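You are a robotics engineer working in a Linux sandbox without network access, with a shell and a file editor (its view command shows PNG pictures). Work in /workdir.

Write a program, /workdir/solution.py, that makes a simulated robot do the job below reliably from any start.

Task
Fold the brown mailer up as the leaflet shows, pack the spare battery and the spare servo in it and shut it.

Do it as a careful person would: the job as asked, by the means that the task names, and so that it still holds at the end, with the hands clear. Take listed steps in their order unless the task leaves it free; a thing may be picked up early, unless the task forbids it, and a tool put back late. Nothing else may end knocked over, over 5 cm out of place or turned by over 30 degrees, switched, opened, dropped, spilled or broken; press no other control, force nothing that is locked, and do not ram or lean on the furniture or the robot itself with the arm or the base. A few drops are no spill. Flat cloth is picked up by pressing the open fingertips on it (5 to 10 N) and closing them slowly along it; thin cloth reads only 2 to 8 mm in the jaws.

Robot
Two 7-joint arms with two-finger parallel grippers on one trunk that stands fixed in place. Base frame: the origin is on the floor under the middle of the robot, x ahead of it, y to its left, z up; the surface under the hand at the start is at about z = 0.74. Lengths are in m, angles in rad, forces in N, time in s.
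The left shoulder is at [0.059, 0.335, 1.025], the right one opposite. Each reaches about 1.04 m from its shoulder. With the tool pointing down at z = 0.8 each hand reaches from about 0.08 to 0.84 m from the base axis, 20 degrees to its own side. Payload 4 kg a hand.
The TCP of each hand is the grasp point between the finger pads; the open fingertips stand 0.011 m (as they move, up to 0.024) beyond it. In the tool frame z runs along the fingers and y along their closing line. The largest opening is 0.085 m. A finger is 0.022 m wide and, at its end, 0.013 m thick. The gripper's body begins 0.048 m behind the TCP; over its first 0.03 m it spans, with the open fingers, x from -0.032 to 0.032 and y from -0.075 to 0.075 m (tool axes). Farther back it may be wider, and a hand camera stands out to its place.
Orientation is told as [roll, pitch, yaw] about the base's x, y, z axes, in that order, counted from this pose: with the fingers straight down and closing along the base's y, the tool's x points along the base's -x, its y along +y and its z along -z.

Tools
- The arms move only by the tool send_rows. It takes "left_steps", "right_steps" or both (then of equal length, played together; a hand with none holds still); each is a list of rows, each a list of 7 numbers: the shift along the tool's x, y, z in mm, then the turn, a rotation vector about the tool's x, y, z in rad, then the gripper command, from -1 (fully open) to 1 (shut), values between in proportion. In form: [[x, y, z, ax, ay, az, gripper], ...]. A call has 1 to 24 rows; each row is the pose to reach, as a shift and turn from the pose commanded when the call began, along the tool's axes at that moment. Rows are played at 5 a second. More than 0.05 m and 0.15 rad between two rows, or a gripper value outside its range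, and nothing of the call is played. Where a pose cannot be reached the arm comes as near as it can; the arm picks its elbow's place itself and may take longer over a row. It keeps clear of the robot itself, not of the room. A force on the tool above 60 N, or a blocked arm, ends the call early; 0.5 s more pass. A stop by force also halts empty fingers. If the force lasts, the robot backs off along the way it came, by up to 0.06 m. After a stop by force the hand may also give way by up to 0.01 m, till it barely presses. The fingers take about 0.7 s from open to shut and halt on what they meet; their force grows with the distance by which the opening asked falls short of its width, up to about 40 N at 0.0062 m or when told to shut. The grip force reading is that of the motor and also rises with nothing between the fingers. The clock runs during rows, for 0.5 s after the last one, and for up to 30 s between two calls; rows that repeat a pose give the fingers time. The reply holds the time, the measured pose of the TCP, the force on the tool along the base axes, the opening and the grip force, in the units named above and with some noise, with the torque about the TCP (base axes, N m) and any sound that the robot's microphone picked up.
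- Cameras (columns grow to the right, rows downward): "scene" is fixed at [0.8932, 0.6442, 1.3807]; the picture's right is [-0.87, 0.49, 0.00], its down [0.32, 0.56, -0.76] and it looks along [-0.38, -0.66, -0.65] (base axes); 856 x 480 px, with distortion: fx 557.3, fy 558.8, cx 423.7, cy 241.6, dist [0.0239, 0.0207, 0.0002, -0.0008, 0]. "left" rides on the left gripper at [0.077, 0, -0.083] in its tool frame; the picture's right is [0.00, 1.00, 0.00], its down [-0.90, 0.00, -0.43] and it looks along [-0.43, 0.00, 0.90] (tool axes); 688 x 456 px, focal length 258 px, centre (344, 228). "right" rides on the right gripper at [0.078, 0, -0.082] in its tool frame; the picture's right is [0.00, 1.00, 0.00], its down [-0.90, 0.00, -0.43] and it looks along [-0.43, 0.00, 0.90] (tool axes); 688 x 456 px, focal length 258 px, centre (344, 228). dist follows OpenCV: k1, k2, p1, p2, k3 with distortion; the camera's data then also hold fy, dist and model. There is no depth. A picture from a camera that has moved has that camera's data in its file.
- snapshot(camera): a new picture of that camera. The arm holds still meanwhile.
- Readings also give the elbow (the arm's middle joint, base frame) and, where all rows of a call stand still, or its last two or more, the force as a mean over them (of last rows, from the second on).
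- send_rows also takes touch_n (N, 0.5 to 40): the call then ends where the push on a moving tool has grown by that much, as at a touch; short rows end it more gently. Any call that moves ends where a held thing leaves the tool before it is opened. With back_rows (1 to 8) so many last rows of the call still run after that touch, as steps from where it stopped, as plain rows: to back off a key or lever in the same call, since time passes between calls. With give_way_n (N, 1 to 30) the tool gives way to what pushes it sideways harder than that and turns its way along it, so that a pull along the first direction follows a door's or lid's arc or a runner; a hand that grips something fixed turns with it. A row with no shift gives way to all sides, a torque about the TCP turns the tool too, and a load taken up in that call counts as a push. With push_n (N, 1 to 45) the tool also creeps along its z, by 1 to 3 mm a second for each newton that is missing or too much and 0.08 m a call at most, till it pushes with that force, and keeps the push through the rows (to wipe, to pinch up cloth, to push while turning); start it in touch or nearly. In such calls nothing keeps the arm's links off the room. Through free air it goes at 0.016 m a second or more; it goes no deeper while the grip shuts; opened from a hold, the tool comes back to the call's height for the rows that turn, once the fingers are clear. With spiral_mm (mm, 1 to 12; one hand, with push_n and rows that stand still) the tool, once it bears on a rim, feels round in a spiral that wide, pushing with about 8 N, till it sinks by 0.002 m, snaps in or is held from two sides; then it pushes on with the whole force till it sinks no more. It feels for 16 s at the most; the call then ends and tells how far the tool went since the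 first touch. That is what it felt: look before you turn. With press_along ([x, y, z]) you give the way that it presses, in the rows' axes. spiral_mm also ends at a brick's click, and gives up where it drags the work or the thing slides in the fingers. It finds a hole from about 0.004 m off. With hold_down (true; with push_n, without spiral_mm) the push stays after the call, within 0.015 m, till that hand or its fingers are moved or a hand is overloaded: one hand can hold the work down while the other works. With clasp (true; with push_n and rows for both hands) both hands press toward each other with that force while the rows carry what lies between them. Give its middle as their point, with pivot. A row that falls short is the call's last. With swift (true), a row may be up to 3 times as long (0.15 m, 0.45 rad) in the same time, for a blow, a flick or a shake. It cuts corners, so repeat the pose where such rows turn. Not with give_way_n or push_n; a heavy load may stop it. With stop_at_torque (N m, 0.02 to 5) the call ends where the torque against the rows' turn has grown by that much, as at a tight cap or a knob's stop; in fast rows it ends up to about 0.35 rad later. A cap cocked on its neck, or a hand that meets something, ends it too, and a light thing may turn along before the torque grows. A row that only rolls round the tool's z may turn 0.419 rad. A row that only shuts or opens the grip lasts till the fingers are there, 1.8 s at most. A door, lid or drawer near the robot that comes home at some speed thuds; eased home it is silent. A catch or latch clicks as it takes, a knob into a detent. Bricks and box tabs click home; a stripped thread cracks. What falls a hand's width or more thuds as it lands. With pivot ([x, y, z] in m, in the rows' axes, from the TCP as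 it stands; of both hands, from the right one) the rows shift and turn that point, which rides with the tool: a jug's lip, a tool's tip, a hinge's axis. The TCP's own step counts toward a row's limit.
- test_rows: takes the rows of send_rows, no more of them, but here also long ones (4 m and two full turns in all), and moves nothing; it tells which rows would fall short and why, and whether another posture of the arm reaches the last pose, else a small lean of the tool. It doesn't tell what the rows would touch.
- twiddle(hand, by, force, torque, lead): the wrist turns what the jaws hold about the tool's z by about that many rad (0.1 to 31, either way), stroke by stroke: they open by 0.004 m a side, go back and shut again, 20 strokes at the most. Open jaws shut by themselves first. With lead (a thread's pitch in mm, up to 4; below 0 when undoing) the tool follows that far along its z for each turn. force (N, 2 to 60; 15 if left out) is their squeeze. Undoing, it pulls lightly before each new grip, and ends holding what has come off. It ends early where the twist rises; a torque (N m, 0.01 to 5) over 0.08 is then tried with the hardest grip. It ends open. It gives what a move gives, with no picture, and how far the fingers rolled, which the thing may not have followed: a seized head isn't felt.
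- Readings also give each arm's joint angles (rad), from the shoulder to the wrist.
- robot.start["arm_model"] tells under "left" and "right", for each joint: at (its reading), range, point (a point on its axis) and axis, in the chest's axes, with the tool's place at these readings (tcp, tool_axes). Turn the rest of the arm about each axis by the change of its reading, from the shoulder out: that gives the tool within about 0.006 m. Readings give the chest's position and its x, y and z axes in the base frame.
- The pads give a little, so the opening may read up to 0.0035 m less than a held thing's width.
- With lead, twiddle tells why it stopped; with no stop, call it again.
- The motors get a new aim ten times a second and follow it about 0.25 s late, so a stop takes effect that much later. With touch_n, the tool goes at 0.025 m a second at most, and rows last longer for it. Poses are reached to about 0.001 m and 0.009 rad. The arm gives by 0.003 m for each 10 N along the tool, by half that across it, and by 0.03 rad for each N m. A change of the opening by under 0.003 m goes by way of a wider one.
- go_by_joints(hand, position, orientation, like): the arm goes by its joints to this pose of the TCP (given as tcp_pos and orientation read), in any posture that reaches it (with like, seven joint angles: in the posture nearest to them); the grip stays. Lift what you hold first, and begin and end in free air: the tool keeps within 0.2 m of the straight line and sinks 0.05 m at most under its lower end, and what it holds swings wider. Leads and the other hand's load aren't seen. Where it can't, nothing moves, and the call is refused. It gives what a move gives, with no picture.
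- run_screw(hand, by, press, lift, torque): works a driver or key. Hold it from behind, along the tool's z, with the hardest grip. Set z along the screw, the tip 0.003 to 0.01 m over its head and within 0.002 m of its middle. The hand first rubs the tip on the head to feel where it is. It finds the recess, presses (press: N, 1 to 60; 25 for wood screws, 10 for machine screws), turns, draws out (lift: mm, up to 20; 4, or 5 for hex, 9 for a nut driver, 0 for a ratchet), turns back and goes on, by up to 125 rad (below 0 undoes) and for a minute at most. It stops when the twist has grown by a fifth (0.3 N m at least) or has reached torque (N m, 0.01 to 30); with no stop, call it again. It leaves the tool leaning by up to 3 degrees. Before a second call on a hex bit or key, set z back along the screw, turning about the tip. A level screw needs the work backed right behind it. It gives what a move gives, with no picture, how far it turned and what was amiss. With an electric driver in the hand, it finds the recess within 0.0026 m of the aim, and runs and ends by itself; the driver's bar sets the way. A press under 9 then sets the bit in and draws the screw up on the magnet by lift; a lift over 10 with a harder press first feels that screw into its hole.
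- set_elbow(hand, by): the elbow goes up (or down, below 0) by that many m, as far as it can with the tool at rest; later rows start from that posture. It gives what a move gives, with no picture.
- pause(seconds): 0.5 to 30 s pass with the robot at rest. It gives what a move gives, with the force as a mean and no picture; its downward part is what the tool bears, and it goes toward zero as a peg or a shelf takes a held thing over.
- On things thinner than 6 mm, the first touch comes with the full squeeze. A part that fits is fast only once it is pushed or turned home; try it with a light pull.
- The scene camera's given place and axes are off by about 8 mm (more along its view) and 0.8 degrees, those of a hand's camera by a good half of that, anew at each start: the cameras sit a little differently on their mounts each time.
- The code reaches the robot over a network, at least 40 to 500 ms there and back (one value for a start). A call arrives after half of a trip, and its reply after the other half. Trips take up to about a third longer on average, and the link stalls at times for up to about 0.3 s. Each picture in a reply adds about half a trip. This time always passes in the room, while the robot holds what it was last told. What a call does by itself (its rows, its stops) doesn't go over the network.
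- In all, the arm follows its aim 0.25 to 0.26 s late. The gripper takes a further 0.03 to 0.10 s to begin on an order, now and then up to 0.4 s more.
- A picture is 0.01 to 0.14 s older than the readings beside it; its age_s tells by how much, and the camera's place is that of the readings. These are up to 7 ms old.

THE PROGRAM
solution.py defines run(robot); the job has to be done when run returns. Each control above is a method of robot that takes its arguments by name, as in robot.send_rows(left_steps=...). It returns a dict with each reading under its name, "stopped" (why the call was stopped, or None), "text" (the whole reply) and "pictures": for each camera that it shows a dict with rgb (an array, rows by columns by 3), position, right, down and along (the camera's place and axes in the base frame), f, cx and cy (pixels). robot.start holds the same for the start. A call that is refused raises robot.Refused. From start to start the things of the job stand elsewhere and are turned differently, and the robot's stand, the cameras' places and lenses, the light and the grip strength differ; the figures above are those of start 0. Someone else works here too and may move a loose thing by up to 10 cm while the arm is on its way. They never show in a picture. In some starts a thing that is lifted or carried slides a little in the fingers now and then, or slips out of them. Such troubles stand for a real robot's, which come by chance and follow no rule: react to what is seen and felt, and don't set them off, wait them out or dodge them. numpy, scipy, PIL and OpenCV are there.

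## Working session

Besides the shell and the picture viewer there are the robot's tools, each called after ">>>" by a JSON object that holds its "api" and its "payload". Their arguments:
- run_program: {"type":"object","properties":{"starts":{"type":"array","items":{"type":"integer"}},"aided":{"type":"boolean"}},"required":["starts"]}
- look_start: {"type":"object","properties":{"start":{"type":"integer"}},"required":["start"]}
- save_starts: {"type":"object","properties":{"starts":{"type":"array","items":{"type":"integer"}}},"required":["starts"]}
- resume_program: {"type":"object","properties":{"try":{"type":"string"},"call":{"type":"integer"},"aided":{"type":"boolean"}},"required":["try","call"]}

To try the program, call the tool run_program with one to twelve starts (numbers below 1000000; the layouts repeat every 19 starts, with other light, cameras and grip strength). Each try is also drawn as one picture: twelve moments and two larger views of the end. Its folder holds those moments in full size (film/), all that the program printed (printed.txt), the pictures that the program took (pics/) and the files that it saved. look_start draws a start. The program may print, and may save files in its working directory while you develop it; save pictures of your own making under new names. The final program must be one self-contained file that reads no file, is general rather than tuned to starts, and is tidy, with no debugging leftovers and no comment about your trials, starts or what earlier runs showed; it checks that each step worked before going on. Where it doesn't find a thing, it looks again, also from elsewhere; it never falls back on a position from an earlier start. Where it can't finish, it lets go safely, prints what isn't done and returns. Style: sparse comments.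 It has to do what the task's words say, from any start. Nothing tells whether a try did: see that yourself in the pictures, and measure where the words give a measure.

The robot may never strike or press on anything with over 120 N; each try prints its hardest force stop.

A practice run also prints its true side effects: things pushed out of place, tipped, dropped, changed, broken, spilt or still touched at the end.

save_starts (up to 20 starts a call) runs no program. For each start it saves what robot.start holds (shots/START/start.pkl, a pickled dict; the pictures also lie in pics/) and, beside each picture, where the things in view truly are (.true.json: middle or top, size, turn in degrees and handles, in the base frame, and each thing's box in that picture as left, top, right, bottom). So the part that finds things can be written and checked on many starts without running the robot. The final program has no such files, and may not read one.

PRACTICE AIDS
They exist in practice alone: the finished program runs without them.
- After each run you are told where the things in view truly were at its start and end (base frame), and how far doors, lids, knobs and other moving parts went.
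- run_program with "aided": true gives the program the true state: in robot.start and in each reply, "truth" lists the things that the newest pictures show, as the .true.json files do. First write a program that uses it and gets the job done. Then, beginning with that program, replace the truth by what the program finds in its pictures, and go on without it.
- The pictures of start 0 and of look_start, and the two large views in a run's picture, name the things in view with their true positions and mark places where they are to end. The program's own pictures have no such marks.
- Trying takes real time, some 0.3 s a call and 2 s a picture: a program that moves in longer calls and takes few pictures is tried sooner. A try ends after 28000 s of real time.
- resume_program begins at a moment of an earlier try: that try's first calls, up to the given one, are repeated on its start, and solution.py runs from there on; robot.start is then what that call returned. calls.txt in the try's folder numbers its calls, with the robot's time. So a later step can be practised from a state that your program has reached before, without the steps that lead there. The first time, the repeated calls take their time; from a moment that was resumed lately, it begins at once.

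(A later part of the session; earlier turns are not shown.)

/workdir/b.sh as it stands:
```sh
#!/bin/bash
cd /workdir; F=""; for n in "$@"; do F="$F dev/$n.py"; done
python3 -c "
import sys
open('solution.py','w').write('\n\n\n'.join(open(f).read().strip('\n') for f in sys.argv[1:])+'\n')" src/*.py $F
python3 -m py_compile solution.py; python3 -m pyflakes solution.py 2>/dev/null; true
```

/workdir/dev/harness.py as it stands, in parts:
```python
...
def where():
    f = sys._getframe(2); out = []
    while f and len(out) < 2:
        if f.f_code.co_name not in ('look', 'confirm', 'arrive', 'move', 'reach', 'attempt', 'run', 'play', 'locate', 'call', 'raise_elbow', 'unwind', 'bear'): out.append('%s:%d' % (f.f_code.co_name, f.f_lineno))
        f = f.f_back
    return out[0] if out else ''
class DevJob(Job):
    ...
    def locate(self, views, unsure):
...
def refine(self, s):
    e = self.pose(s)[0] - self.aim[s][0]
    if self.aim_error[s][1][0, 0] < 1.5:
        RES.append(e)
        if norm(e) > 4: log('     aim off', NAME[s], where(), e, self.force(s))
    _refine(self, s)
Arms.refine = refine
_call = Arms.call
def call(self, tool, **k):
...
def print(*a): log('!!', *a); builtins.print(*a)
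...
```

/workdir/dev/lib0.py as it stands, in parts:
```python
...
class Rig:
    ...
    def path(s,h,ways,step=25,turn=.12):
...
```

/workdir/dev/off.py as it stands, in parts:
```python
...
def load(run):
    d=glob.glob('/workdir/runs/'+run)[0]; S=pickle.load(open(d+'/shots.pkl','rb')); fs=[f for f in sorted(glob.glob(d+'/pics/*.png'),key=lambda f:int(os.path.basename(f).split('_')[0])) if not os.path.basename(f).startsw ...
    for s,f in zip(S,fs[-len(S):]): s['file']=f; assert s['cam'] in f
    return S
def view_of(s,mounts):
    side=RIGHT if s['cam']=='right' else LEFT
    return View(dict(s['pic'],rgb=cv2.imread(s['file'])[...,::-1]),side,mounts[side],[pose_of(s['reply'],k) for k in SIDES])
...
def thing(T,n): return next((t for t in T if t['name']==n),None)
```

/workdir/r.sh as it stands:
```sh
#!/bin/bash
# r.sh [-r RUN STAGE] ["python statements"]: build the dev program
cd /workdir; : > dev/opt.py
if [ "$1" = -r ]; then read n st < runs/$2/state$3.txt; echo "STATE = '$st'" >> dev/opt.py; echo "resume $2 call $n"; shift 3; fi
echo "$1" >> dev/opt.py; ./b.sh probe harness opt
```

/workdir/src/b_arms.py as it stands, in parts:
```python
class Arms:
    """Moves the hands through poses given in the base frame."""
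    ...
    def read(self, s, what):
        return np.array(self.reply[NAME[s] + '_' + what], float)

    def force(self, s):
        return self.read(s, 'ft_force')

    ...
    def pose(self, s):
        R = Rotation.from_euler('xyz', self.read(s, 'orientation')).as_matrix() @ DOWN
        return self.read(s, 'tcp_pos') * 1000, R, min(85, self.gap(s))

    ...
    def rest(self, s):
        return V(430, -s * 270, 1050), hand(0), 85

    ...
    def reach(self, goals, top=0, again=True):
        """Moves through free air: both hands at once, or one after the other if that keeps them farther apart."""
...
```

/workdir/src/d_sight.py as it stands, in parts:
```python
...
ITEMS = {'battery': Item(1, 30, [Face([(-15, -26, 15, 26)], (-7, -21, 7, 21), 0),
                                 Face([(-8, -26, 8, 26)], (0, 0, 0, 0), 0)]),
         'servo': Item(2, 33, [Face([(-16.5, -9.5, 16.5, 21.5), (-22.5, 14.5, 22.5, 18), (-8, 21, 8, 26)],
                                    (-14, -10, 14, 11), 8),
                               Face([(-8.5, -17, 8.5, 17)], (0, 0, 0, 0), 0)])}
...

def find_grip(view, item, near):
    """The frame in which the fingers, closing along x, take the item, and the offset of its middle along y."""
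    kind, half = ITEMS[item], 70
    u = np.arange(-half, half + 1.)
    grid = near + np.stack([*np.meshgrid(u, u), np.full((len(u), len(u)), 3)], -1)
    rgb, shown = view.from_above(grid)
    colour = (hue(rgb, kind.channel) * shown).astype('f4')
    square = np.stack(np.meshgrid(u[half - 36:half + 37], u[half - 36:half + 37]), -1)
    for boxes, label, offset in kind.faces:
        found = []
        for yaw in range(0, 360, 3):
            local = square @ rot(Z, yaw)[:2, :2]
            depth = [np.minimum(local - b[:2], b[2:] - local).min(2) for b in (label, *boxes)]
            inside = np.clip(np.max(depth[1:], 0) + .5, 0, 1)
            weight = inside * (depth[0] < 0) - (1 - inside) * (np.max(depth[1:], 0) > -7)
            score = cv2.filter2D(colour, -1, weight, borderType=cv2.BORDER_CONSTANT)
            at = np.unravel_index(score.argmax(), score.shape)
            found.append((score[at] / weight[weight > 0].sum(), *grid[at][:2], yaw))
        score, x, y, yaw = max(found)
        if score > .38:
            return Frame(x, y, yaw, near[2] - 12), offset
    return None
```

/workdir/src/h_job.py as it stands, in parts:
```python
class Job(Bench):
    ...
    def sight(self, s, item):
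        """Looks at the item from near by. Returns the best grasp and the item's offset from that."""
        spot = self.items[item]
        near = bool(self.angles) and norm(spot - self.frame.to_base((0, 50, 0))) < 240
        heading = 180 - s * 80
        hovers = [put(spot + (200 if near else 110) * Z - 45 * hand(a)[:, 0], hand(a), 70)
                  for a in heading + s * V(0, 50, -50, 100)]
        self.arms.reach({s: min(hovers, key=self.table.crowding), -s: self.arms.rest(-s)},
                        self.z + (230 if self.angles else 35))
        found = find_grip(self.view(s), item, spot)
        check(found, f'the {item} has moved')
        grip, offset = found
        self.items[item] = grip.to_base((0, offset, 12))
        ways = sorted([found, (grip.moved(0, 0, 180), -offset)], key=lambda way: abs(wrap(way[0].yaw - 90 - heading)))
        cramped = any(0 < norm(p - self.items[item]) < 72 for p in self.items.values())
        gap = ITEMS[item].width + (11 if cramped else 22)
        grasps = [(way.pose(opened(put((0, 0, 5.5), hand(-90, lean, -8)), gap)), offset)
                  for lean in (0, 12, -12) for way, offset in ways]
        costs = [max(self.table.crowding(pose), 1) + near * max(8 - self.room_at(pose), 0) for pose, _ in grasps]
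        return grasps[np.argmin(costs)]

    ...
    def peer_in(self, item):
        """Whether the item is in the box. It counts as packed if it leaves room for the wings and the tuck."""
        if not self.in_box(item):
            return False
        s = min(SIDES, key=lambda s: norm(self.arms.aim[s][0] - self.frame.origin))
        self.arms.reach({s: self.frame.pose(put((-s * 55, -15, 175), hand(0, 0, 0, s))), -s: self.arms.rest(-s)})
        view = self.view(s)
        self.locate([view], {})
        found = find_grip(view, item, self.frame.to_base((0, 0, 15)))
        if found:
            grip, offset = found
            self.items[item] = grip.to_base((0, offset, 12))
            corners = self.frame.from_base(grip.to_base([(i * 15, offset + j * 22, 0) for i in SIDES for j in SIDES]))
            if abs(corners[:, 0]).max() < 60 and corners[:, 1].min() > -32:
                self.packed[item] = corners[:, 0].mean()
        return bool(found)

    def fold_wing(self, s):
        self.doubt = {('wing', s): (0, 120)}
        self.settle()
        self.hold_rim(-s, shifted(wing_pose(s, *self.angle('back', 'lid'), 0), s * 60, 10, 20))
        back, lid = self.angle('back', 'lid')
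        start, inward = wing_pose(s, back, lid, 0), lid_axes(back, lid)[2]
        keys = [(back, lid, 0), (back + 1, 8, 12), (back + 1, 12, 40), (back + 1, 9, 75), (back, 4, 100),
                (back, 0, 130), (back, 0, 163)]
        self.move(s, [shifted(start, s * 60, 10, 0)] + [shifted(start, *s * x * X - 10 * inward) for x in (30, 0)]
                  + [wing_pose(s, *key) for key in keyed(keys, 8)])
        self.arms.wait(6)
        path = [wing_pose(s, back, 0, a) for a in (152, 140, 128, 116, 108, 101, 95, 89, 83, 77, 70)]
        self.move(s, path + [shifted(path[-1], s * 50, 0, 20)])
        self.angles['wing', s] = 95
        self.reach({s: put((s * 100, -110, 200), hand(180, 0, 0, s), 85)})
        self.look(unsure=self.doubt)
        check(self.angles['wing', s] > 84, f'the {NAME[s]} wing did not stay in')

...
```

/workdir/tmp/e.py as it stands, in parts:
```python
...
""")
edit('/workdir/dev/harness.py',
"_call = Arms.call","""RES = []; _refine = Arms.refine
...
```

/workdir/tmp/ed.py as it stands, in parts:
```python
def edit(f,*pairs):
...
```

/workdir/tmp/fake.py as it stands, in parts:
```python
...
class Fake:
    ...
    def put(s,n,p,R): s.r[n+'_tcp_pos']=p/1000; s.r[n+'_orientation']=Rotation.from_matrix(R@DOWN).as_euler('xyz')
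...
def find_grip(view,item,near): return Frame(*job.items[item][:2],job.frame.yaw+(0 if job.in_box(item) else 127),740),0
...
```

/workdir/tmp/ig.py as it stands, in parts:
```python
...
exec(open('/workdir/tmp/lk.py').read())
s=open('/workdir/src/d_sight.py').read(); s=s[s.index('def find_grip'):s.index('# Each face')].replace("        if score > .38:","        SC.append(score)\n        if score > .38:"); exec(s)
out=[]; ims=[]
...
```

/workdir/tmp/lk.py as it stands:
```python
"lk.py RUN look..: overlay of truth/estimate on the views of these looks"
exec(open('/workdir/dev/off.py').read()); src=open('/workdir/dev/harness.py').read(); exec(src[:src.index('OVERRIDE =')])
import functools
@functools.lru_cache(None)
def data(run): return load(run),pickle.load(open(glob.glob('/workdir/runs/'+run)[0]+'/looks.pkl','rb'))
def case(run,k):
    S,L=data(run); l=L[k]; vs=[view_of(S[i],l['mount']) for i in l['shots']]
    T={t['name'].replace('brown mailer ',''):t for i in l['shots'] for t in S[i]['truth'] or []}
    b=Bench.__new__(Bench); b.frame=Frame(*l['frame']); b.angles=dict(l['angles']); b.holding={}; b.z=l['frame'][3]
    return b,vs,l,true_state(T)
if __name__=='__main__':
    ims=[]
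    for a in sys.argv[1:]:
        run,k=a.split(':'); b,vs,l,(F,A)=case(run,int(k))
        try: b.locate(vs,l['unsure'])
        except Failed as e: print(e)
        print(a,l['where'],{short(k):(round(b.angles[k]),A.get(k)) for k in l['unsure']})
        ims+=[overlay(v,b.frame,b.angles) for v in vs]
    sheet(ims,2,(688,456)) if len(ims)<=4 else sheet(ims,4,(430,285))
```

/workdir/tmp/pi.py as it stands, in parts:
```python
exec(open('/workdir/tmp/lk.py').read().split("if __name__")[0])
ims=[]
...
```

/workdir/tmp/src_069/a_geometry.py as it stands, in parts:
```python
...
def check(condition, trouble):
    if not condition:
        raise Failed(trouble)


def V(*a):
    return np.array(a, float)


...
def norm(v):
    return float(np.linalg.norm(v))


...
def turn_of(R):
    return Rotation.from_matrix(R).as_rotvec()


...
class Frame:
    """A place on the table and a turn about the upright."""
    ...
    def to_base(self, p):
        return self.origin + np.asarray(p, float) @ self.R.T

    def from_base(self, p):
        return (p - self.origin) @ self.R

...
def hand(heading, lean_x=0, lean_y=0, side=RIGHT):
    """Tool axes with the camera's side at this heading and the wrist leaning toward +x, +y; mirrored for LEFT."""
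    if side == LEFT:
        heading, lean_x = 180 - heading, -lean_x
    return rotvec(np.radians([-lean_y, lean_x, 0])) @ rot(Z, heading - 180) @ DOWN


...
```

View /workdir/tmp/a.png

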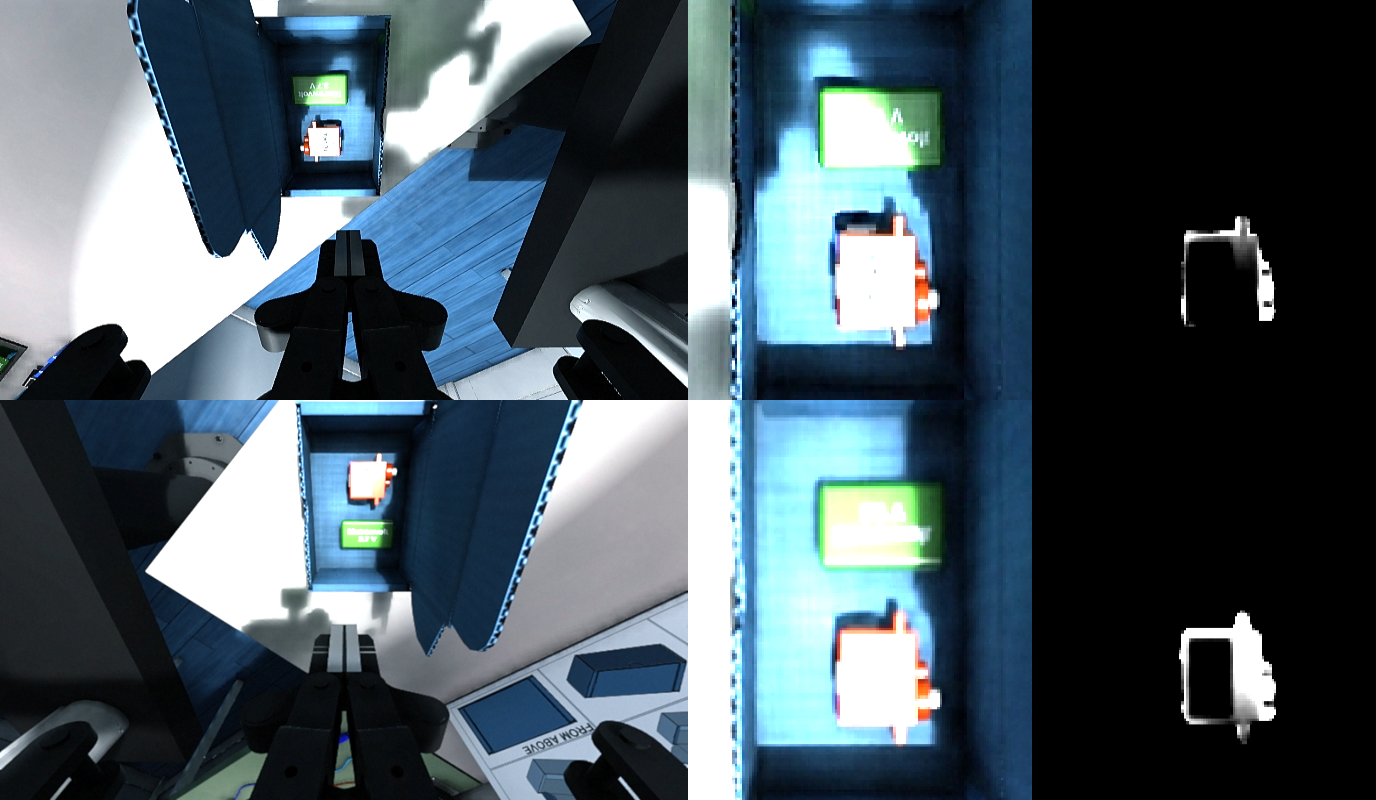

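```bash
cd /workdir; cat > tmp/gs.py <<'E'
exec(open('/workdir/tmp/lk.py').read().split("if __name__")[0])
import inspect
src=open('/workdir/src/d_sight.py').read(); src=src[src.index('def find_grip'):].replace('def find_grip','def fg').replace("if score > .38:","if True:").replace("return Frame(x, y, yaw, near[2] - 12), offset","return Frame(x, y, yaw, near[2] - 12), offset, score"); exec(src)
for d in sorted(sum((glob.glob('/workdir/runs/'+g) for g in sys.argv[1:]),[])):
    run=os.path.basename(d)
    try: S,L=data(run)
    except Exception as e: print(run,e); continue
    used={i:l for l in L for i in l['shots']}; mount=L[-1]['mount']; out=[]
    for i,s in enumerate(S):
        if s['cam']=='scene' or not s['truth']: continue
        peer=i in used and used[i]['where'].startswith('peer')
        if i in used and not peer or s['tag'].startswith('finding'): continue
        v=view_of(s,mount)
        for item in ITEMS:
            t=thing(s['truth'],'spare '+item)
            if not t: continue
            c=V(*t['centre'])*1000
            if norm((c-v.eye)[:2])>(90 if peer else 70): continue
            near=V(c[0]+3,c[1]-2,752+3*peer)
            g,off,sc=fg(v,item,near); e=norm((g.to_base((0,off,0))-c)[:2]); dy=(g.yaw-t['yaw']+45)%90-45
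            out.append('%s%s%d:%.2f/%.0f/%.0f%s'%('P' if peer else '',item[0],i,sc,e,dy,'!!' if sc<.55 else ''))
    print(run,' '.join(out))
E
time python3 tmp/gs.py '067_*' '069_*' '072_*' '073_*'
```

```text
067_start57 b10:0.97/0/0 s13:0.76/2/-1 b108:0.97/1/0 b111:0.91/1/0 s114:0.78/1/0 b117:0.89/0/3 s117:0.67/0/-2
067_start59 b10:0.96/0/3 s13:0.72/2/2 b104:0.98/0/0 b107:0.94/1/1 s110:0.66/1/0 b113:0.95/1/1 s113:0.72/0/5
067_start60 b10:0.95/1/1 b15:0.96/1/0 s18:0.74/1/2 b109:0.97/0/0 b112:0.97/2/2 s115:0.78/1/0 b118:0.99/1/2 s118:0.74/2/2
067_start62 b10:0.97/0/0 s13:0.71/1/2 b22:0.97/0/0 b119:0.96/0/0 b122:0.97/0/0 s125:0.73/1/0 b128:0.98/1/0 s128:0.76/1/0
067_start63 b10:0.96/0/-1 b103:0.96/1/0 b106:0.97/1/0 s109:0.77/2/1 s114:0.77/2/0 b117:0.99/1/0 s117:0.78/1/-1
067_start64 b10:0.94/1/0 s10:0.68/1/4 b15:0.95/0/0 s18:0.73/2/1 b109:0.97/0/0 b112:0.99/0/0 s115:0.75/2/0 b118:0.99/1/0 s118:0.74/1/1
067_start66 s10:0.68/1/0 b13:0.94/1/1 b18:0.99/1/-2 b23:0.97/1/1 b128:0.90/1/0 b131:0.62/1/0 s134:0.73/1/0 b137:0.58/1/0 s137:0.64/2/-2
067_start68 b10:0.56/2/0 s10:0.68/2/0 b13:0.97/0/0 b104:0.96/0/0 b107:0.97/1/1 s110:0.72/2/0 b113:0.96/0/1 s113:0.72/0/-4
067_start69 b10:0.97/1/0 s13:0.69/3/1 b104:0.96/1/0 b107:0.99/1/0 s110:0.71/3/1 s115:0.67/2/1 b118:0.99/0/0 s118:0.77/1/2
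067_start70 b10:0.97/0/-1 s13:0.71/1/-1 b104:0.96/0/0 b107:0.98/0/1 s110:0.74/1/0 b113:0.95/1/2 s113:0.76/2/1
067_start73 s10:0.67/1/1 b13:0.94/1/0 b106:0.94/1/0 b109:0.95/1/1 s112:0.68/1/0 b115:0.96/0/1 s115:0.76/1/3
067_start75 b10:0.95/1/0 b143:0.96/1/0 b146:0.78/1/-2 s149:0.72/0/1 b152:0.81/1/-1 s152:0.78/1/1
069_start76 b10:0.97/1/0 s13:0.72/2/2
069_start77 b10:0.97/0/1 b15:0.97/0/0 b106:0.98/0/0 b111:0.96/1/-1 b116:0.97/1/0 b121:0.96/0/0 Pb123:0.88/1/-1 s126:0.72/1/0 Pb128:0.87/1/0 Ps128:0.78/2/-1
069_start78 b10:0.96/1/3 s13:0.79/1/2 b126:0.96/1/0 Pb128:0.80/1/0 s131:0.74/1/0 Pb133:0.78/1/-3 Ps133:0.77/1/0
069_start79 b10:0.97/0/1 s13:0.72/1/2 b104:0.97/0/0 Pb106:0.98/1/-2 s109:0.77/1/3 Pb111:0.95/1/1 Ps111:0.78/2/2
069_start80 b10:0.95/1/2 s13:0.65/2/0 b108:0.94/1/0 Pb110:0.98/1/0 s113:0.64/2/0 Pb115:0.97/1/2 Ps115:0.73/1/5
069_start81 b10:0.95/0/0 s13:0.64/1/2 b116:0.92/0/0 Pb118:0.97/0/1 s121:0.63/1/0 Pb123:0.96/0/2 Ps123:0.73/1/-2
069_start82 b10:0.95/1/-1 b101:0.97/0/0 Pb103:0.96/0/-2 s106:0.74/1/1 s111:0.75/2/1 Pb113:0.96/1/-2 Ps113:0.79/1/1
069_start83 b10:0.95/0/0 s10:0.67/1/-5 s13:0.72/1/1 b108:0.95/0/0 Pb110:0.93/1/-1 s113:0.75/2/4 Pb115:0.95/1/-1 Ps115:0.74/1/0
069_start84 b10:0.94/1/1 s13:0.73/2/1 b108:0.92/1/0 s108:0.73/1/2 Pb110:0.92/0/2 s113:0.76/1/2 Pb115:0.86/0/1 Ps115:0.79/1/2
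069_start85 b10:0.94/0/-2 s13:0.72/1/0
069_start86 b10:0.96/0/1 s13:0.76/1/0 b106:0.96/0/0 Pb108:0.96/0/1 s111:0.79/1/0 Pb113:0.96/0/2 Ps113:0.76/2/3
069_start87 b10:0.97/0/0 s13:0.70/2/0 b104:0.94/1/0 Pb106:0.97/0/-1 s109:0.70/1/0 Pb111:0.97/0/-1 Ps111:0.73/2/0
072_start100 s10:0.77/1/2 b13:0.96/0/0
072_start102 b10:0.95/1/0 s10:0.66/2/10 s13:0.70/3/1
072_start104 s10:0.76/1/0 b13:0.94/1/1
072_start123 s10:0.70/1/0 b13:0.89/1/1
072_start88 b10:0.95/1/0 s13:0.61/2/1
072_start89 s10:0.68/1/2 b13:0.96/1/-1
072_start90 b10:0.95/0/-1
072_start91 b10:0.96/0/1 s13:0.76/1/0
072_start92 s10:0.75/1/1 b13:0.97/0/0
072_start93 b10:0.96/1/-1 s10:0.62/5/-17 s13:0.78/1/1
072_start94 b10:0.97/0/0
072_start95 b10:0.96/0/0 s13:0.79/1/-1
073_start100 s10:0.77/1/2 b13:0.96/0/0 b116:0.95/0/0 Pb118:0.97/1/1 s121:0.76/1/-1 Pb123:0.97/0/1 Ps123:0.72/2/-1
073_start102 b10:0.94/1/0 s10:0.65/1/7 s13:0.69/3/1 b104:0.96/0/0 Pb106:0.97/0/1 s109:0.71/1/3 Pb111:0.92/1/-2 Ps111:0.71/1/-2
073_start104 s10:0.75/1/0 b13:0.95/0/1 s50:0.78/2/0 b117:0.86/0/0 Pb119:0.98/1/1 s122:0.79/2/1 Pb124:0.96/1/1 Ps124:0.29/19/-24!! Pb127:0.98/1/1 Ps127:0.32/4/-18!! b132:0.98/1/1 s132:0.67/2/-3 Pb135:0.97/1/1 Ps135:0.62/1/-3
073_start88 b10:0.95/0/0 s13:0.61/2/1 b104:0.93/0/0 Pb106:0.96/0/-1 s109:0.60/1/0 Pb111:0.97/1/-1 Ps111:0.76/2/0
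real	5m7.298s
user	5m6.880s
sys	0m0.316s
```

```bash
cd /workdir; grep -E 'aim off' runs/073_*/log.txt | cut -c1-170; cat dev/e30.py dev/e31.py; grep -E '^  look' runs/073_start100/log.txt | awk '{for(i=1;i<=NF;i++) if($i=="err") printf "%s,%s,%s ", $(i+1),$(i+2),$(i+3)}'
```

```text
runs/073_start100/log.txt:     aim off left sight:1169 [ 1.7  5.2 -0.1] [ 0.1 -0.6 -0.6]
runs/073_start100/log.txt:     aim off left sight:1169 [ 1.2 -1.3  3.6] [ 0.4 -0.3 -0.3]
runs/073_start100/log.txt:     aim off right rise:1100 [ 4.5 -0.4 -2.2] [-0.1 -0.2  0.2]
runs/073_start100/log.txt:     aim off right rise:1100 [-4.3 -1.8  1.5] [-0.3 -0.6  0.2]
runs/073_start100/log.txt:     aim off right slide:1265 [ 2.  -2.3  3. ] [ 0.5 -0.9  1. ]
runs/073_start100/log.txt:     aim off right hold_flat:1110 [ 1.1 -0.6  4.1] [ 0.1 -0.3 -0.5]
runs/073_start100/log.txt:     aim off right hold_back:1433 [-5.5  0.1 -2. ] [-0.8  0.2 -0.4]
runs/073_start100/log.txt:     aim off right lift:367 [ 4.4 -0.6  1.6] [-0.4 -0.2 -0.6]
runs/073_start100/log.txt:     aim off left sight:1169 [ 1.5 -3.9  1.1] [-0.4 -0.1 -0.2]
runs/073_start88/log.txt:     aim off right hold_flat:1110 [1.2 3.7 1.9] [-0.2 -0.8  0.1]
runs/073_start88/log.txt:     aim off right slide:1265 [1.  3.2 2.2] [-0.2  0.2 -0.1]
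runs/073_start88/log.txt:     aim off right hold_back:1433 [ 0.5 -4.  -0.7] [-0.2  0.6 -0.2]
runs/073_start88/log.txt:     aim off right hold_front:1125 [-3.3  1.6  4.2] [ 0.2  0.3 -0.3]
runs/073_start88/log.txt:     aim off right hold_front:1134 [ 3.   1.2 -3.6] [ 0.2  0.9 -0.1]
runs/073_start88/log.txt:     aim off right pry:1279 [ 1.5 -3.2 -2.1] [-1.4  0.4 -0.9]
def run(robot):
    arms = Arms(robot); rng = np.random.default_rng(1); out = []
    def go(kind, paths, **o):
        r = arms.play(paths, 48, **o)
        for s in SIDES:
            out.append((kind, s, s in paths, arms.aim[s], arms.pose(s), arms.reply['clock'], r))
    base = {s: (V(480, -s * 200, 950), hand(0), 40) for s in SIDES}
    arms.reach(base)
    for i in range(14):
        goal = {s: (base[s][0] + rng.uniform(-1, 1, 3) * (110, 70, 50), hand(s * rng.uniform(-70, 70), *rng.uniform(-12, 12, 2)), 40) for s in SIDES}
        go('far', {s: [goal[s]] for s in SIDES})
        go('near', {s: [shifted(goal[s], 0, 0, -20)] for s in SIDES})
        go('tiny', {s: [shifted(goal[s], 0, 0, -23)] for s in SIDES})
        go('still', {s: [shifted(goal[s], 0, 0, -23)] * 2 for s in SIDES})
        go('touch', {RIGHT: [shifted(goal[RIGHT], 0, 0, -33)]}, touch_n=10)
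        go('base', {s: [base[s]] for s in SIDES})
    pickle.dump(out, open('err.pkl', 'wb'))
def run(robot):
    spy = Spy(robot); arms = Arms(spy); s = LEFT
    def state():
        spy.snapshot(camera='scene'); spy.snapshot(camera='left'); T = spy.T
        return ' '.join('%s=%.1f' % (k[5:10], T[k]['now']) for k in ('left outer wall', 'left wall top', 'left inner wall') if k in T)
    arms.aim[s] = opened(arms.aim[s], 4); log(arms.force(s), arms.tip(s), state())
    for k in range(3):
        r = arms.play({s: [shifted(arms.aim[s], 0, 0, -6)]}); log(r, arms.force(s), arms.tip(s), arms.gap(s), arms.heard, state())
-0.2,-0.2,-0.2 -0.1,0.1,-0.2 0.0,-0.1,-0.2 -0.2,-0.1,-0.2 -0.2,0.1,-0.2 -0.5,0.1,-0.5 0.1,0.0,-0.5 0.1,0.2,-0.5 0.2,0.5,0.1 0.1,-0.4,0.3 0.3,-0.2,0.4 -0.0,0.4,-0.0 0.1,0.0,0.0 0.2,-0.3,0.1 0.2,-0.3,0.1 0.2,-0.1,0.4 -0.4,0.4,0.4 -0.1,0.4,0.5 -0.1,0.8,0.4 0.0,0.7,-0.5 -0.2,-0.1,-0.1 -0.4,0.0,-0.1 0.1,0.1,0.2 0.3,0.2,0.1 0.2,0.4,0.2 -0.3,0.1,0.3 0.0,0.1,0.4 0.2,-0.3,-0.2 0.1,-0.2,-0.3 0.1,-0.0,-0.3 0.1,-0.1,-0.4 0.3,0.1,0.2 0.1,0.2,-0.1 0.2,0.2,0.1 0.2,0.2,0.0 0.1,-0.0,0.3 0.2,0.6,0.1 0.2,0.6,0.1 -0.8,-0.3,0.3 -0.6,-0.1,0.2 0.5,-0.2,0.3 0.7,0.2,-0.0 0.7,0.2,0.1 1.7,0.5,0.1 0.9,-0.2,0.2 -0.1,-0.1,0.6 0.3,0.4,0.2 0.2,0.4,0.1 0.4,-0.3,-0.1 0.2,0.1,-0.1 0.3,-0.1,-0.3 1.1,-0.1,-0.3 0.6,-0.4,0.2 0.4,-0.0,-0.0 0.5,0.7,-1.0 0.7,0.3,0.1 0.4,-0.2,0.0 0.6,1.4,-1.2 0.3,0.3,0.1 0.8,-0.5,0.3 1.0,-0.4,0.1 -0.6,-0.2,0.1 0.4,0.2,1.0 0.7,0.2,0.8 -0.0,-0.3,-0.4 -0.2,-0.8,-0.8 0.5,0.4,0.6 -0.0,-0.2,0.2 0.3,0.1,-0.3 0.4,-0.6,-0.4 0.6,-1.1,-0.4 0.4,-0.2,0.5 0.4,-0.2,0.1 
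```

```bash
cd /workdir; ls tmp/*.py | tr '\n' ' '; (cd tmp; cat ed.py); ./b.sh probe e30
```

```text
tmp/e.py tmp/ed.py tmp/er.py tmp/f.py tmp/fake.py tmp/g.py tmp/geo.py tmp/gs.py tmp/ig.py tmp/ig2.py tmp/j.py tmp/j2.py tmp/j3.py tmp/j4.py tmp/k2.py tmp/keys.py tmp/lid.py tmp/lk.py tmp/lo.py tmp/m.py tmp/m3.py tmp/ortho.py tmp/pi.py tmp/pi2.py tmp/rect.py tmp/se.py tmp/sh.py tmp/shr.py tmp/st.py tmp/t.py tmp/tm.py tmp/top.py tmp/v1.py tmp/v2.py tmp/v3.py tmp/v4.py tmp/v5.py tmp/v6.py tmp/v7.py tmp/ws.py def edit(f,*pairs):
    import glob
    p=glob.glob('/workdir/src/%s*.py'%f)[0] if len(f)==1 else f; s=open(p).read()
    for a,b in zip(pairs[::2],pairs[1::2]):
        if isinstance(a,tuple):
            i=s.index(a[0]); j=s.index(a[1],i); s=s[:i]+b+s[j:]
        else:
            assert s.count(a)==1,(s.count(a),a); s=s.replace(a,b)
    open(p,'w').write(s)
```

>>> {"api": "run_program", "payload": {"starts": [100,88], "aided": true}}

```text
start 100: the program ran to its end; ended at 144 s after 86 calls; force stops 0; side effects: none; picture: runs/074_start100/film.png
truly, at the start (base frame, m): brown mailer middle [0.46, 0.119, 0.741], turned 46.0 degrees; spare battery middle [0.513, -0.066, 0.748], turned -126.0 degrees; brown mailer inside top [0.457, 0.122, 0.743], turned 46.0 degrees; spare servo middle [0.374, -0.11, 0.749], turned -179.0 degrees; brown mailer right inner wall middle [0.574, 0.236, 0.741], turned to -0.0 degrees (shut 90.0, open 0.0); brown mailer right wall top middle [0.554, 0.216, 0.741], turned to -0.0 degrees (shut 90.0, open 0.0); brown mailer right back ear middle [0.475, 0.237, 0.741], turned to 0.0 degrees (shut 90.0, open 0.0); brown mailer right outer wall middle [0.533, 0.194, 0.741], turned to -0.0 degrees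 (shut 90.0, open 0.0); brown mailer right lid wing middle [0.416, 0.281, 0.741], turned to 0.0 degrees (shut 90.0, open 0.0); brown mailer right front ear middle [0.577, 0.137, 0.741], turned to -0.0 degrees (shut 90.0, open 0.0); brown mailer back wall middle [0.407, 0.17, 0.741], turned to -0.0 degrees (shut 90.0, open 0.0); brown mailer lid middle [0.356, 0.22, 0.741], turned to -0.0 degrees (shut 90.0, open 0.0); brown mailer tuck flap middle [0.308, 0.267, 0.741], turned to -0.0 degrees (shut 90.0, open 0.0); brown mailer front wall middle [0.512, 0.068, 0.741], turned to 0.0 degrees (shut 90.0, open 0.0); brown mailer left front ear middle [0.445, 0.001, 0.741], turned to -0.0 degrees (shut 90.0, open 0.0); plug-in relay middle [0.448, 0.567, 0.755], turned -97.0 degrees
truly, at the end (base frame, m): brown mailer middle [0.46, 0.119, 0.741], turned 46.0 degrees; spare battery middle [0.513, -0.066, 0.748], turned -126.0 degrees; brown mailer inside top [0.457, 0.122, 0.743], turned 46.0 degrees; spare servo middle [0.374, -0.11, 0.749], turned -179.0 degrees; brown mailer right back ear middle [0.475, 0.237, 0.741], turned to 0.0 degrees (shut 90.0, open 0.0); brown mailer right outer wall middle [0.533, 0.194, 0.741], turned to -0.0 degrees (shut 90.0, open 0.0); brown mailer right wall top middle [0.554, 0.216, 0.741], turned to -0.0 degrees (shut 90.0, open 0.0); brown mailer back wall middle [0.407, 0.17, 0.741], turned to -0.0 degrees (shut 90.0, open 0.0); brown mailer right inner wall middle [0.574, 0.236, 0.741], turned to -0.0 degrees (shut 90.0, open 0.0); brown mailer right lid wing middle [0.416, 0.281, 0.741], turned to 0.0 degrees (shut 90.0, open 0.0); brown mailer right front ear middle [0.577, 0.137, 0.741], turned to -0.0 degrees (shut 90.0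, open 0.0); brown mailer lid middle [0.356, 0.22, 0.741], turned to -0.0 degrees (shut 90.0, open 0.0); brown mailer front wall middle [0.512, 0.068, 0.741], turned to 0.0 degrees (shut 90.0, open 0.0); brown mailer left back ear middle [0.342, 0.101, 0.741], turned to 0.0 degrees (shut 90.0, open 0.0); brown mailer left outer wall middle [0.386, 0.044, 0.741], turned to -0.0 degrees (shut 90.0, open 0.0); brown mailer tuck flap middle [0.308, 0.267, 0.741], turned to -0.0 degrees (shut 90.0, open 0.0)
truly, parts that move: brown mailer right inner wall turns from 90 (shut) to 0 (open) degrees: -0 at the start, -0 to -0 on the way, -0 at the end; brown mailer right wall top turns from 90 (shut) to 0 (open) degrees: -0 at the start, -0 to -0 on the way, -0 at the end; brown mailer right back ear turns from 90 (shut) to 0 (open) degrees: 0 at the start, 0 to 0 on the way, 0 at the end; brown mailer right outer wall turns from 90 (shut) to 0 (open) degrees: -0 at the start, -0 to -0 on the way, -0 at the end; brown mailer right lid wing turns from 90 (shut) to 0 (open) degrees: 0 at the start, 0 to 0 on the way, 0 at the end; brown mailer right front ear turns from 90 (shut) to 0 (open) degrees: -0 at the start, -0 to -0 on the way, -0 at the end; brown mailer back wall turns from 90 (shut) to 0 (open) degrees: -0 at the start, -0 to -0 on the way, -0 at the end; brown mailer lid turns from 90 (shut) to 0 (open) degrees: -0 at the start, -0 to -0 on the way, -0 at the end

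start 88: the program ran to its end; ended at 141 s after 86 calls; force stops 0; side effects: none; picture: runs/074_start88/film.png
truly, at the start (base frame, m): brown mailer middle [0.492, 0.153, 0.741], turned -64.0 degrees; spare battery middle [0.541, -0.124, 0.748], turned -129.0 degrees; brown mailer inside top [0.496, 0.155, 0.743], turned -64.0 degrees; spare servo middle [0.386, -0.077, 0.749], turned -43.0 degrees; brown mailer left back ear middle [0.514, 0.27, 0.741], turned to 0.0 degrees (shut 90.0, open 0.0); brown mailer left lid wing middle [0.583, 0.295, 0.741], turned to 0.0 degrees (shut 90.0, open 0.0); brown mailer left inner wall middle [0.419, 0.3, 0.741], turned to -0.0 degrees (shut 90.0, open 0.0); brown mailer left wall top middle [0.432, 0.274, 0.741], turned to -0.0 degrees (shut 90.0, open 0.0); brown mailer left outer wall middle [0.445, 0.247, 0.741], turned to -0.0 degrees (shut 90.0, open 0.0); brown mailer lid middle [0.621, 0.218, 0.741], turned to -0.0 degrees (shut 90.0, open 0.0); brown mailer back wall middle [0.558, 0.186, 0.741], turned to -0.0 degrees (shut 90.0, open 0.0); brown mailer tuck flap middle [0.682, 0.248, 0.741], turned to -0.0 degrees (shut 90.0, open 0.0); brown mailer right inner wall middle [0.565, 0.007, 0.741], turned to -0.0 degrees (shut 90.0, open 0.0); brown mailer left front ear middle [0.386, 0.206, 0.741], turned to -0.0 degrees (shut 90.0, open 0.0); red plug middle [0.684, -0.353, 0.746], turned 0.0 degrees; plug-in relay middle [0.448, 0.567, 0.755], turned -97.0 degrees
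truly, at the end (base frame, m): brown mailer middle [0.492, 0.153, 0.741], turned -64.0 degrees; spare battery middle [0.541, -0.124, 0.748], turned -129.0 degrees; brown mailer inside top [0.496, 0.155, 0.743], turned -64.0 degrees; spare servo middle [0.386, -0.077, 0.749], turned -43.0 degrees; brown mailer left outer wall middle [0.445, 0.247, 0.741], turned to -0.0 degrees (shut 90.0, open 0.0); brown mailer back wall middle [0.558, 0.186, 0.741], turned to -0.0 degrees (shut 90.0, open 0.0); brown mailer left back ear middle [0.514, 0.27, 0.741], turned to 0.0 degrees (shut 90.0, open 0.0); brown mailer left wall top middle [0.432, 0.274, 0.741], turned to -0.0 degrees (shut 90.0, open 0.0); brown mailer front wall middle [0.427, 0.121, 0.741], turned to 0.0 degrees (shut 90.0, open 0.0); brown mailer left front ear middle [0.386, 0.206, 0.741], turned to -0.0 degrees (shut 90.0, open 0.0); brown mailer left inner wall middle [0.419, 0.3, 0.741], turned to -0.0 degrees (shut 90.0, open 0.0); brown mailer left lid wing middle [0.583, 0.295, 0.741], turned to 0.0 degrees (shut 90.0, open 0.0); brown mailer lid middle [0.621, 0.218, 0.741], turned to -0.0 degrees (shut 90.0, open 0.0); brown mailer right outer wall middle [0.539, 0.059, 0.741], turned to -0.0 degrees (shut 90.0, open 0.0); brown mailer right back ear middle [0.598, 0.1, 0.741], turned to 0.0 degrees (shut 90.0, open 0.0); brown mailer right front ear middle [0.47, 0.037, 0.741], turned to -0.0 degrees (shut 90.0, open 0.0)
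truly, parts that move: brown mailer left back ear turns from 90 (shut) to 0 (open) degrees: 0 at the start, 0 to 0 on the way, 0 at the end; brown mailer left lid wing turns from 90 (shut) to 0 (open) degrees: 0 at the start, 0 to 0 on the way, 0 at the end; brown mailer left inner wall turns from 90 (shut) to 0 (open) degrees: -0 at the start, -0 to -0 on the way, -0 at the end; brown mailer left wall top turns from 90 (shut) to 0 (open) degrees: -0 at the start, -0 to -0 on the way, -0 at the end; brown mailer left outer wall turns from 90 (shut) to 0 (open) degrees: -0 at the start, -0 to -0 on the way, -0 at the end; brown mailer lid turns from 90 (shut) to 0 (open) degrees: -0 at the start, -0 to -0 on the way, -0 at the end; brown mailer back wall turns from 90 (shut) to 0 (open) degrees: -0 at the start, -0 to -0 on the way, -0 at the end; brown mailer tuck flap turns from 90 (shut) to 0 (open) degrees: -0 at the start, -0 to -0 on the way, -0 at the end
```

```bash
cd /workdir; cat tmp/er.py; cat > tmp/er2.py <<'E'
exec(open('/workdir/dev/off.py').read())
np.set_printoptions(precision=2)
for f in sorted(glob.glob('/workdir/runs/07[04]_*/err.pkl')):
    O=pickle.load(open(f,'rb'))
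    for s in SIDES:
        o=[x for x in O if x[1]==s and x[0] in('far','base')]
        A=[];b=[]
        for x in o:
            d=x[3][0]-o[0][3][0]; A.append(np.c_[np.eye(3),np.cross(np.eye(3),d).T]); b.append(x[4][0]-x[3][0])
        A=np.vstack(A); b=np.concatenate(b); c=np.linalg.lstsq(A,b,rcond=None)[0]
        r=(b-A@c).reshape(-1,3); t=np.array([turn_of(x[4][1]@x[3][1].T) for x in o])*1000
        print(f[14:26],s,'sd',r.std(0),'rot sd',t.std(0),'mean',t.mean(0),'lever',c[3:]*1000)
        if s==1 and '074' in f:
            print(np.array([x[4][0]-x[3][0] for x in O if x[1]==s][:24]).T.round(1))
E
python3 tmp/er2.py
```

```text
exec(open('/workdir/dev/off.py').read())
np.set_printoptions(precision=2)
for run in glob.glob('/workdir/runs/070_*'):
    D=pickle.load(open(run+'/err.pkl','rb'))
    for s in SIDES:
        d=[x for x in D if x[1]==s]
        e=np.array([np.r_[x[4][0]-x[3][0],turn_of(x[4][1]@x[3][1].T)*1000] for x in d]); kinds=[x[0] for x in d]
        print(run[-2:],s,'mean',e.mean(0),'sd',e.std(0))
        for k in ('far','near','tiny','still','touch','base'):
            i=np.array([j for j,kk in enumerate(kinds) if kk==k and j>0])
            print('   ',k.ljust(6),'sd',e[i].std(0),' step sd',(e[i]-e[i-1]).std(0),'corr %.2f'%np.corrcoef((e[i]-e.mean(0))[:,:3].ravel(),(e[i-1]-e.mean(0))[:,:3].ravel())[0,1])
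    if run.endswith('79'):
        for x,k in zip(e[:30],kinds): print(k,x)
070_start77/ 1 sd [1.01 0.8  0.81] rot sd [2.21 3.03 3.11] mean [-0.88  0.18  0.08] lever [-3.08  6.59  1.18]
070_start77/ -1 sd [0.89 0.66 0.89] rot sd [2.12 3.04 2.72] mean [ 0.58 -0.51  0.72] lever [ 5.81 -4.65  1.27]
070_start79/ 1 sd [0.8  0.68 0.66] rot sd [2.23 2.49 2.63] mean [-1.08 -1.22  1.03] lever [-0.09  1.18 -3.86]
070_start79/ -1 sd [0.6  0.66 0.52] rot sd [2.02 2.53 2.04] mean [-0.37 -1.05 -0.1 ] lever [ 2.69  1.68 -4.02]
074_start100 1 sd [0.87 0.79 1.11] rot sd [2.31 3.14 2.74] mean [ 0.54 -3.65  2.2 ] lever [ 0.8   0.97 -2.56]
[[ 1.3  1.1  1.7  1.6  1.5  2.   0.6  1.9  2.4  2.5  2.   1.3  0.7  1.6  2.1  2.   1.7  2.3  0.3  1.4  0.7  0.9  0.7  2.4]
 [ 1.  -0.1  0.5  0.5  0.3  0.1  0.3 -1.4 -0.3 -0.4  0.3 -0.6  0.3  0.3  0.8  0.8  0.2 -0.8 -0.8 -1.6 -0.7 -0.7 -1.1 -0.6]
 [ 1.   1.2  1.5  1.5  0.6 -0.2 -0.   1.2  1.   1.2  0.9  0.7  1.5  2.4  1.2  1.4  1.5  1.3 -0.8 -0.5  1.   1.1 -0.   0.3]]
074_start100 -1 sd [1.06 0.76 0.7 ] rot sd [2.9  2.65 2.23] mean [-2.12  1.63  0.69] lever [-3.86  6.7   2.51]
074_start88/ 1 sd [0.85 0.61 0.9 ] rot sd [2.1  3.01 2.66] mean [ 0.32 -2.17 -0.57] lever [ 2.76 -2.9  -0.88]
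[[ 0.9  0.1  1.1  1.   1.2  1.1  1.4  0.7  1.3  1.3  0.8  0.9  1.2  0.6  0.7  0.7  0.9 -0.9  0.9  1.2  0.9  1.   0.6  1.9]
 [ 1.   1.   0.7  0.7  0.4 -0.1  1.   0.7  1.1  0.9  1.3  1.6  0.9  1.   0.8  0.8  0.9  0.1  1.   0.1  0.5  0.6 -0.5 -0.4]
 [ 0.8  1.3  1.2  1.1 -0.5 -0.3  0.8 -1.   0.1  0.2  0.5  2.1 -0.2 -0.2  0.1  0.1 -0.2  1.4  0.2 -1.1 -1.3 -1.2 -1.8 -0.4]]
074_start88/ -1 sd [0.89 0.84 0.77] rot sd [2.37 2.87 2.51] mean [-1.92  0.02  1.86] lever [-11.15  -5.74   4.11]
```

```bash
cd /workdir; ls runs/073_start100 | head -40; head -c 1500 runs/073_start100/calls.txt; diff tmp/src_069/b_arms.py src/b_arms.py
```

```text
calls.txt
film
film.png
log.txt
looks.pkl
pics
printed.txt
replies.txt
shots.pkl
solution.py
state0.txt
state1.txt
state10.txt
state11.txt
state12.txt
state13.txt
state14.txt
state15.txt
state16.txt
state2.txt
state3.txt
state4.txt
state5.txt
state6.txt
state7.txt
state8.txt
state9.txt
1 5.9 s send_rows
2 11.7 s send_rows
3 13.1 s send_rows
4 13.5 s snapshot
5 14.2 s snapshot
6 20.5 s send_rows
7 21.9 s send_rows
8 22.3 s snapshot
9 23.0 s snapshot
10 30.9 s send_rows
11 31.3 s snapshot
12 32.0 s snapshot
13 35.2 s send_rows
14 38.7 s send_rows
15 40.2 s pause
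16 42.5 s send_rows
17 43.2 s snapshot
18 43.8 s snapshot
19 46.6 s send_rows
20 50.6 s send_rows
21 51.1 s snapshot
22 51.8 s snapshot
23 58.1 s send_rows
24 58.5 s snapshot
25 62.0 s send_rows
26 63.7 s send_rows
27 65.7 s send_rows
28 68.0 s send_rows
29 69.4 s send_rows
30 71.8 s send_rows
31 72.9 s send_rows
32 75.3 s send_rows
33 78.5 s send_rows
34 81.0 s send_rows
35 85.8 s send_rows
36 86.3 s snapshot
37 86.9 s snapshot
38 93.2 s send_rows
39 93.7 s snapshot
40 97.7 s send_rows
41 99.5 s send_rows
42 101.4 s send_rows
43 103.8 s send_rows
44 105.1 s send_rows
45 107.8 s send_rows
46 109.0 s send_rows
47 111.1 s send_rows
48 114.0 s send_rows
49 116.6 s send_rows
50 119.6 s send_rows
51 120.1 s snapshot
52 120.8 s snapshot
53 127.0 s send_rows
54 127.4 s snapshot
55 128.1 s snapshot
56 134.2 s send_rows
57 135.4 s send_rows
58 137.9 s send_rows
59 138.3 s snapshot
60 139.0 s snapshot
61 143.1 s send_rows
62 145.5 s send_rows
63 146.0 s snapshot
64 146.7 s snapshot
65 155.0 s send_rows
66 155.4 s snapshot
67 156.1 s snapshot
68 162.2 s send_rows
69 168.0 s send_rows
70 171.0 s send_rows
71 173.3 s send_rows
72 173.8 s snapshot
73 174.4 s snapshot
74 178.2 s send_rows
75 183.5 s send_rows
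76 1834a5
>     SCATTER = np.diag([.8, .8, .8, .0025, .0025, .0025]) ** 2
10a12
>         self.aim_error = {s: (self.aim[s][0], self.SCATTER) for s in SIDES}
35a38,40
>     def scatter(self, s):
>         return self.SCATTER * max(1, norm(self.force(s)) - 1) ** 2
> 
37a43,56
>         self.aim_error[s] = self.aim[s][0], self.scatter(s)
> 
>     def refine(self, s):
>         """Averages a reading in free air into the aim, as each pose is reached with an error of its own."""
>         (p, R, gap), (true_p, true_R, _), (last, error) = self.aim[s], self.pose(s), self.aim_error[s]
>         if norm(true_p - p) > 5:
>             self.sync(s)
>         elif norm(p - last) > 25:
>             lever = np.eye(6)
>             lever[:3, 3:] = np.cross(np.eye(3), p - last).T
>             error = lever @ error @ lever.T
>             gain = error @ np.linalg.inv(error + self.scatter(s))
>             step = gain @ np.r_[true_p - p, turn_of(true_R @ R.T)]
>             self.aim[s], self.aim_error[s] = (p + step[:3], rotvec(step[3:]) @ R, gap), (p, error - gain @ error)
157a177
>             self.refine(s)
178c198
<             self.sync(s)
---
>             self.refine(s)
```

```bash
cd /workdir/tmp; python3 - <<'E'
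from ed import edit
edit('h', ("        hovers = [put(spot + (200 if near","        check(found, f'the {item} has moved')"),
"""        for aside in -45, 45:
            hovers = [put(spot + (200 if near else 110) * Z + aside * hand(a)[:, 0], hand(a), 70)
                      for a in heading + s * V(0, 50, -50, 100)]
            self.arms.reach({s: min(hovers, key=self.table.crowding), -s: self.arms.rest(-s)},
                            self.z + (230 if self.angles else 35))
            found = find_grip(self.view(s), item, spot)
            if found:
                break
""",
'''"""Looks at the item from near by. Returns the best grasp and the item's offset from that."""''',
'''"""Looks at the item from near by, aslant if glare hides it. Returns a grasp and the item's offset from that."""''',
("        self.arms.reach({s: self.frame.pose(put((-s * 55, -15, 175)","    def fold_wing"),
"""        for x in -55, 25:
            self.arms.reach({s: self.frame.pose(put((s * x, -15, 175), hand(0, 0, 0, s))), -s: self.arms.rest(-s)})
            view = self.view(s)
            self.locate([view], {})
            found = find_grip(view, item, self.frame.to_base((0, 0, 15)))
            if found:
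                break
        else:
            return False
        grip, offset = found
        self.items[item] = grip.to_base((0, offset, 12))
        corners = self.frame.from_base(grip.to_base([(i * 15, offset + j * 22, 0) for i in SIDES for j in SIDES]))
        if abs(corners[:, 0]).max() < 60 and corners[:, 1].min() > -32:
            self.packed[item] = corners[:, 0].mean()
        return True

""")
edit('d',"if score > .38:","if score > .45:")
edit('/workdir/dev/harness.py',"""    _refine(self, s)
Arms.refine = refine
""","""    a = self.aim[s]; INREF.append(1); _refine(self, s); INREF.pop()
    RAW.append(('refine', s, a, self.aim[s], self.pose(s), self.force(s), where())); pickle.dump(RAW, open('raw.pkl', 'wb'))
Arms.refine = refine
RAW = []; INREF = []; _sync = Arms.sync
def sync(self, s):
    a = self.aim[s]; _sync(self, s)
    if not INREF: RAW.append(('sync', s, a, self.aim[s], self.pose(s), self.force(s), where()))
Arms.sync = sync
""")
E
cd ..; ./r.sh "OVERRIDE=False"; awk 'length>120' src/*.py; python3 tmp/fake.py 069_start83 2>&1 | tail -1;  python3 tmp/fake.py 069_start83 .03 1 2>&1 | tail -4
```

```text
069_start83 left 0 rows 3453.5 cpu 23
folding the tuck: a hand did not get to its place (force)
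folding the tuck: the left hand was stopped (force)
shutting the lid: a hand did not get to its place (force)
069_start83 left 0 rows 4247.5 cpu 27
```

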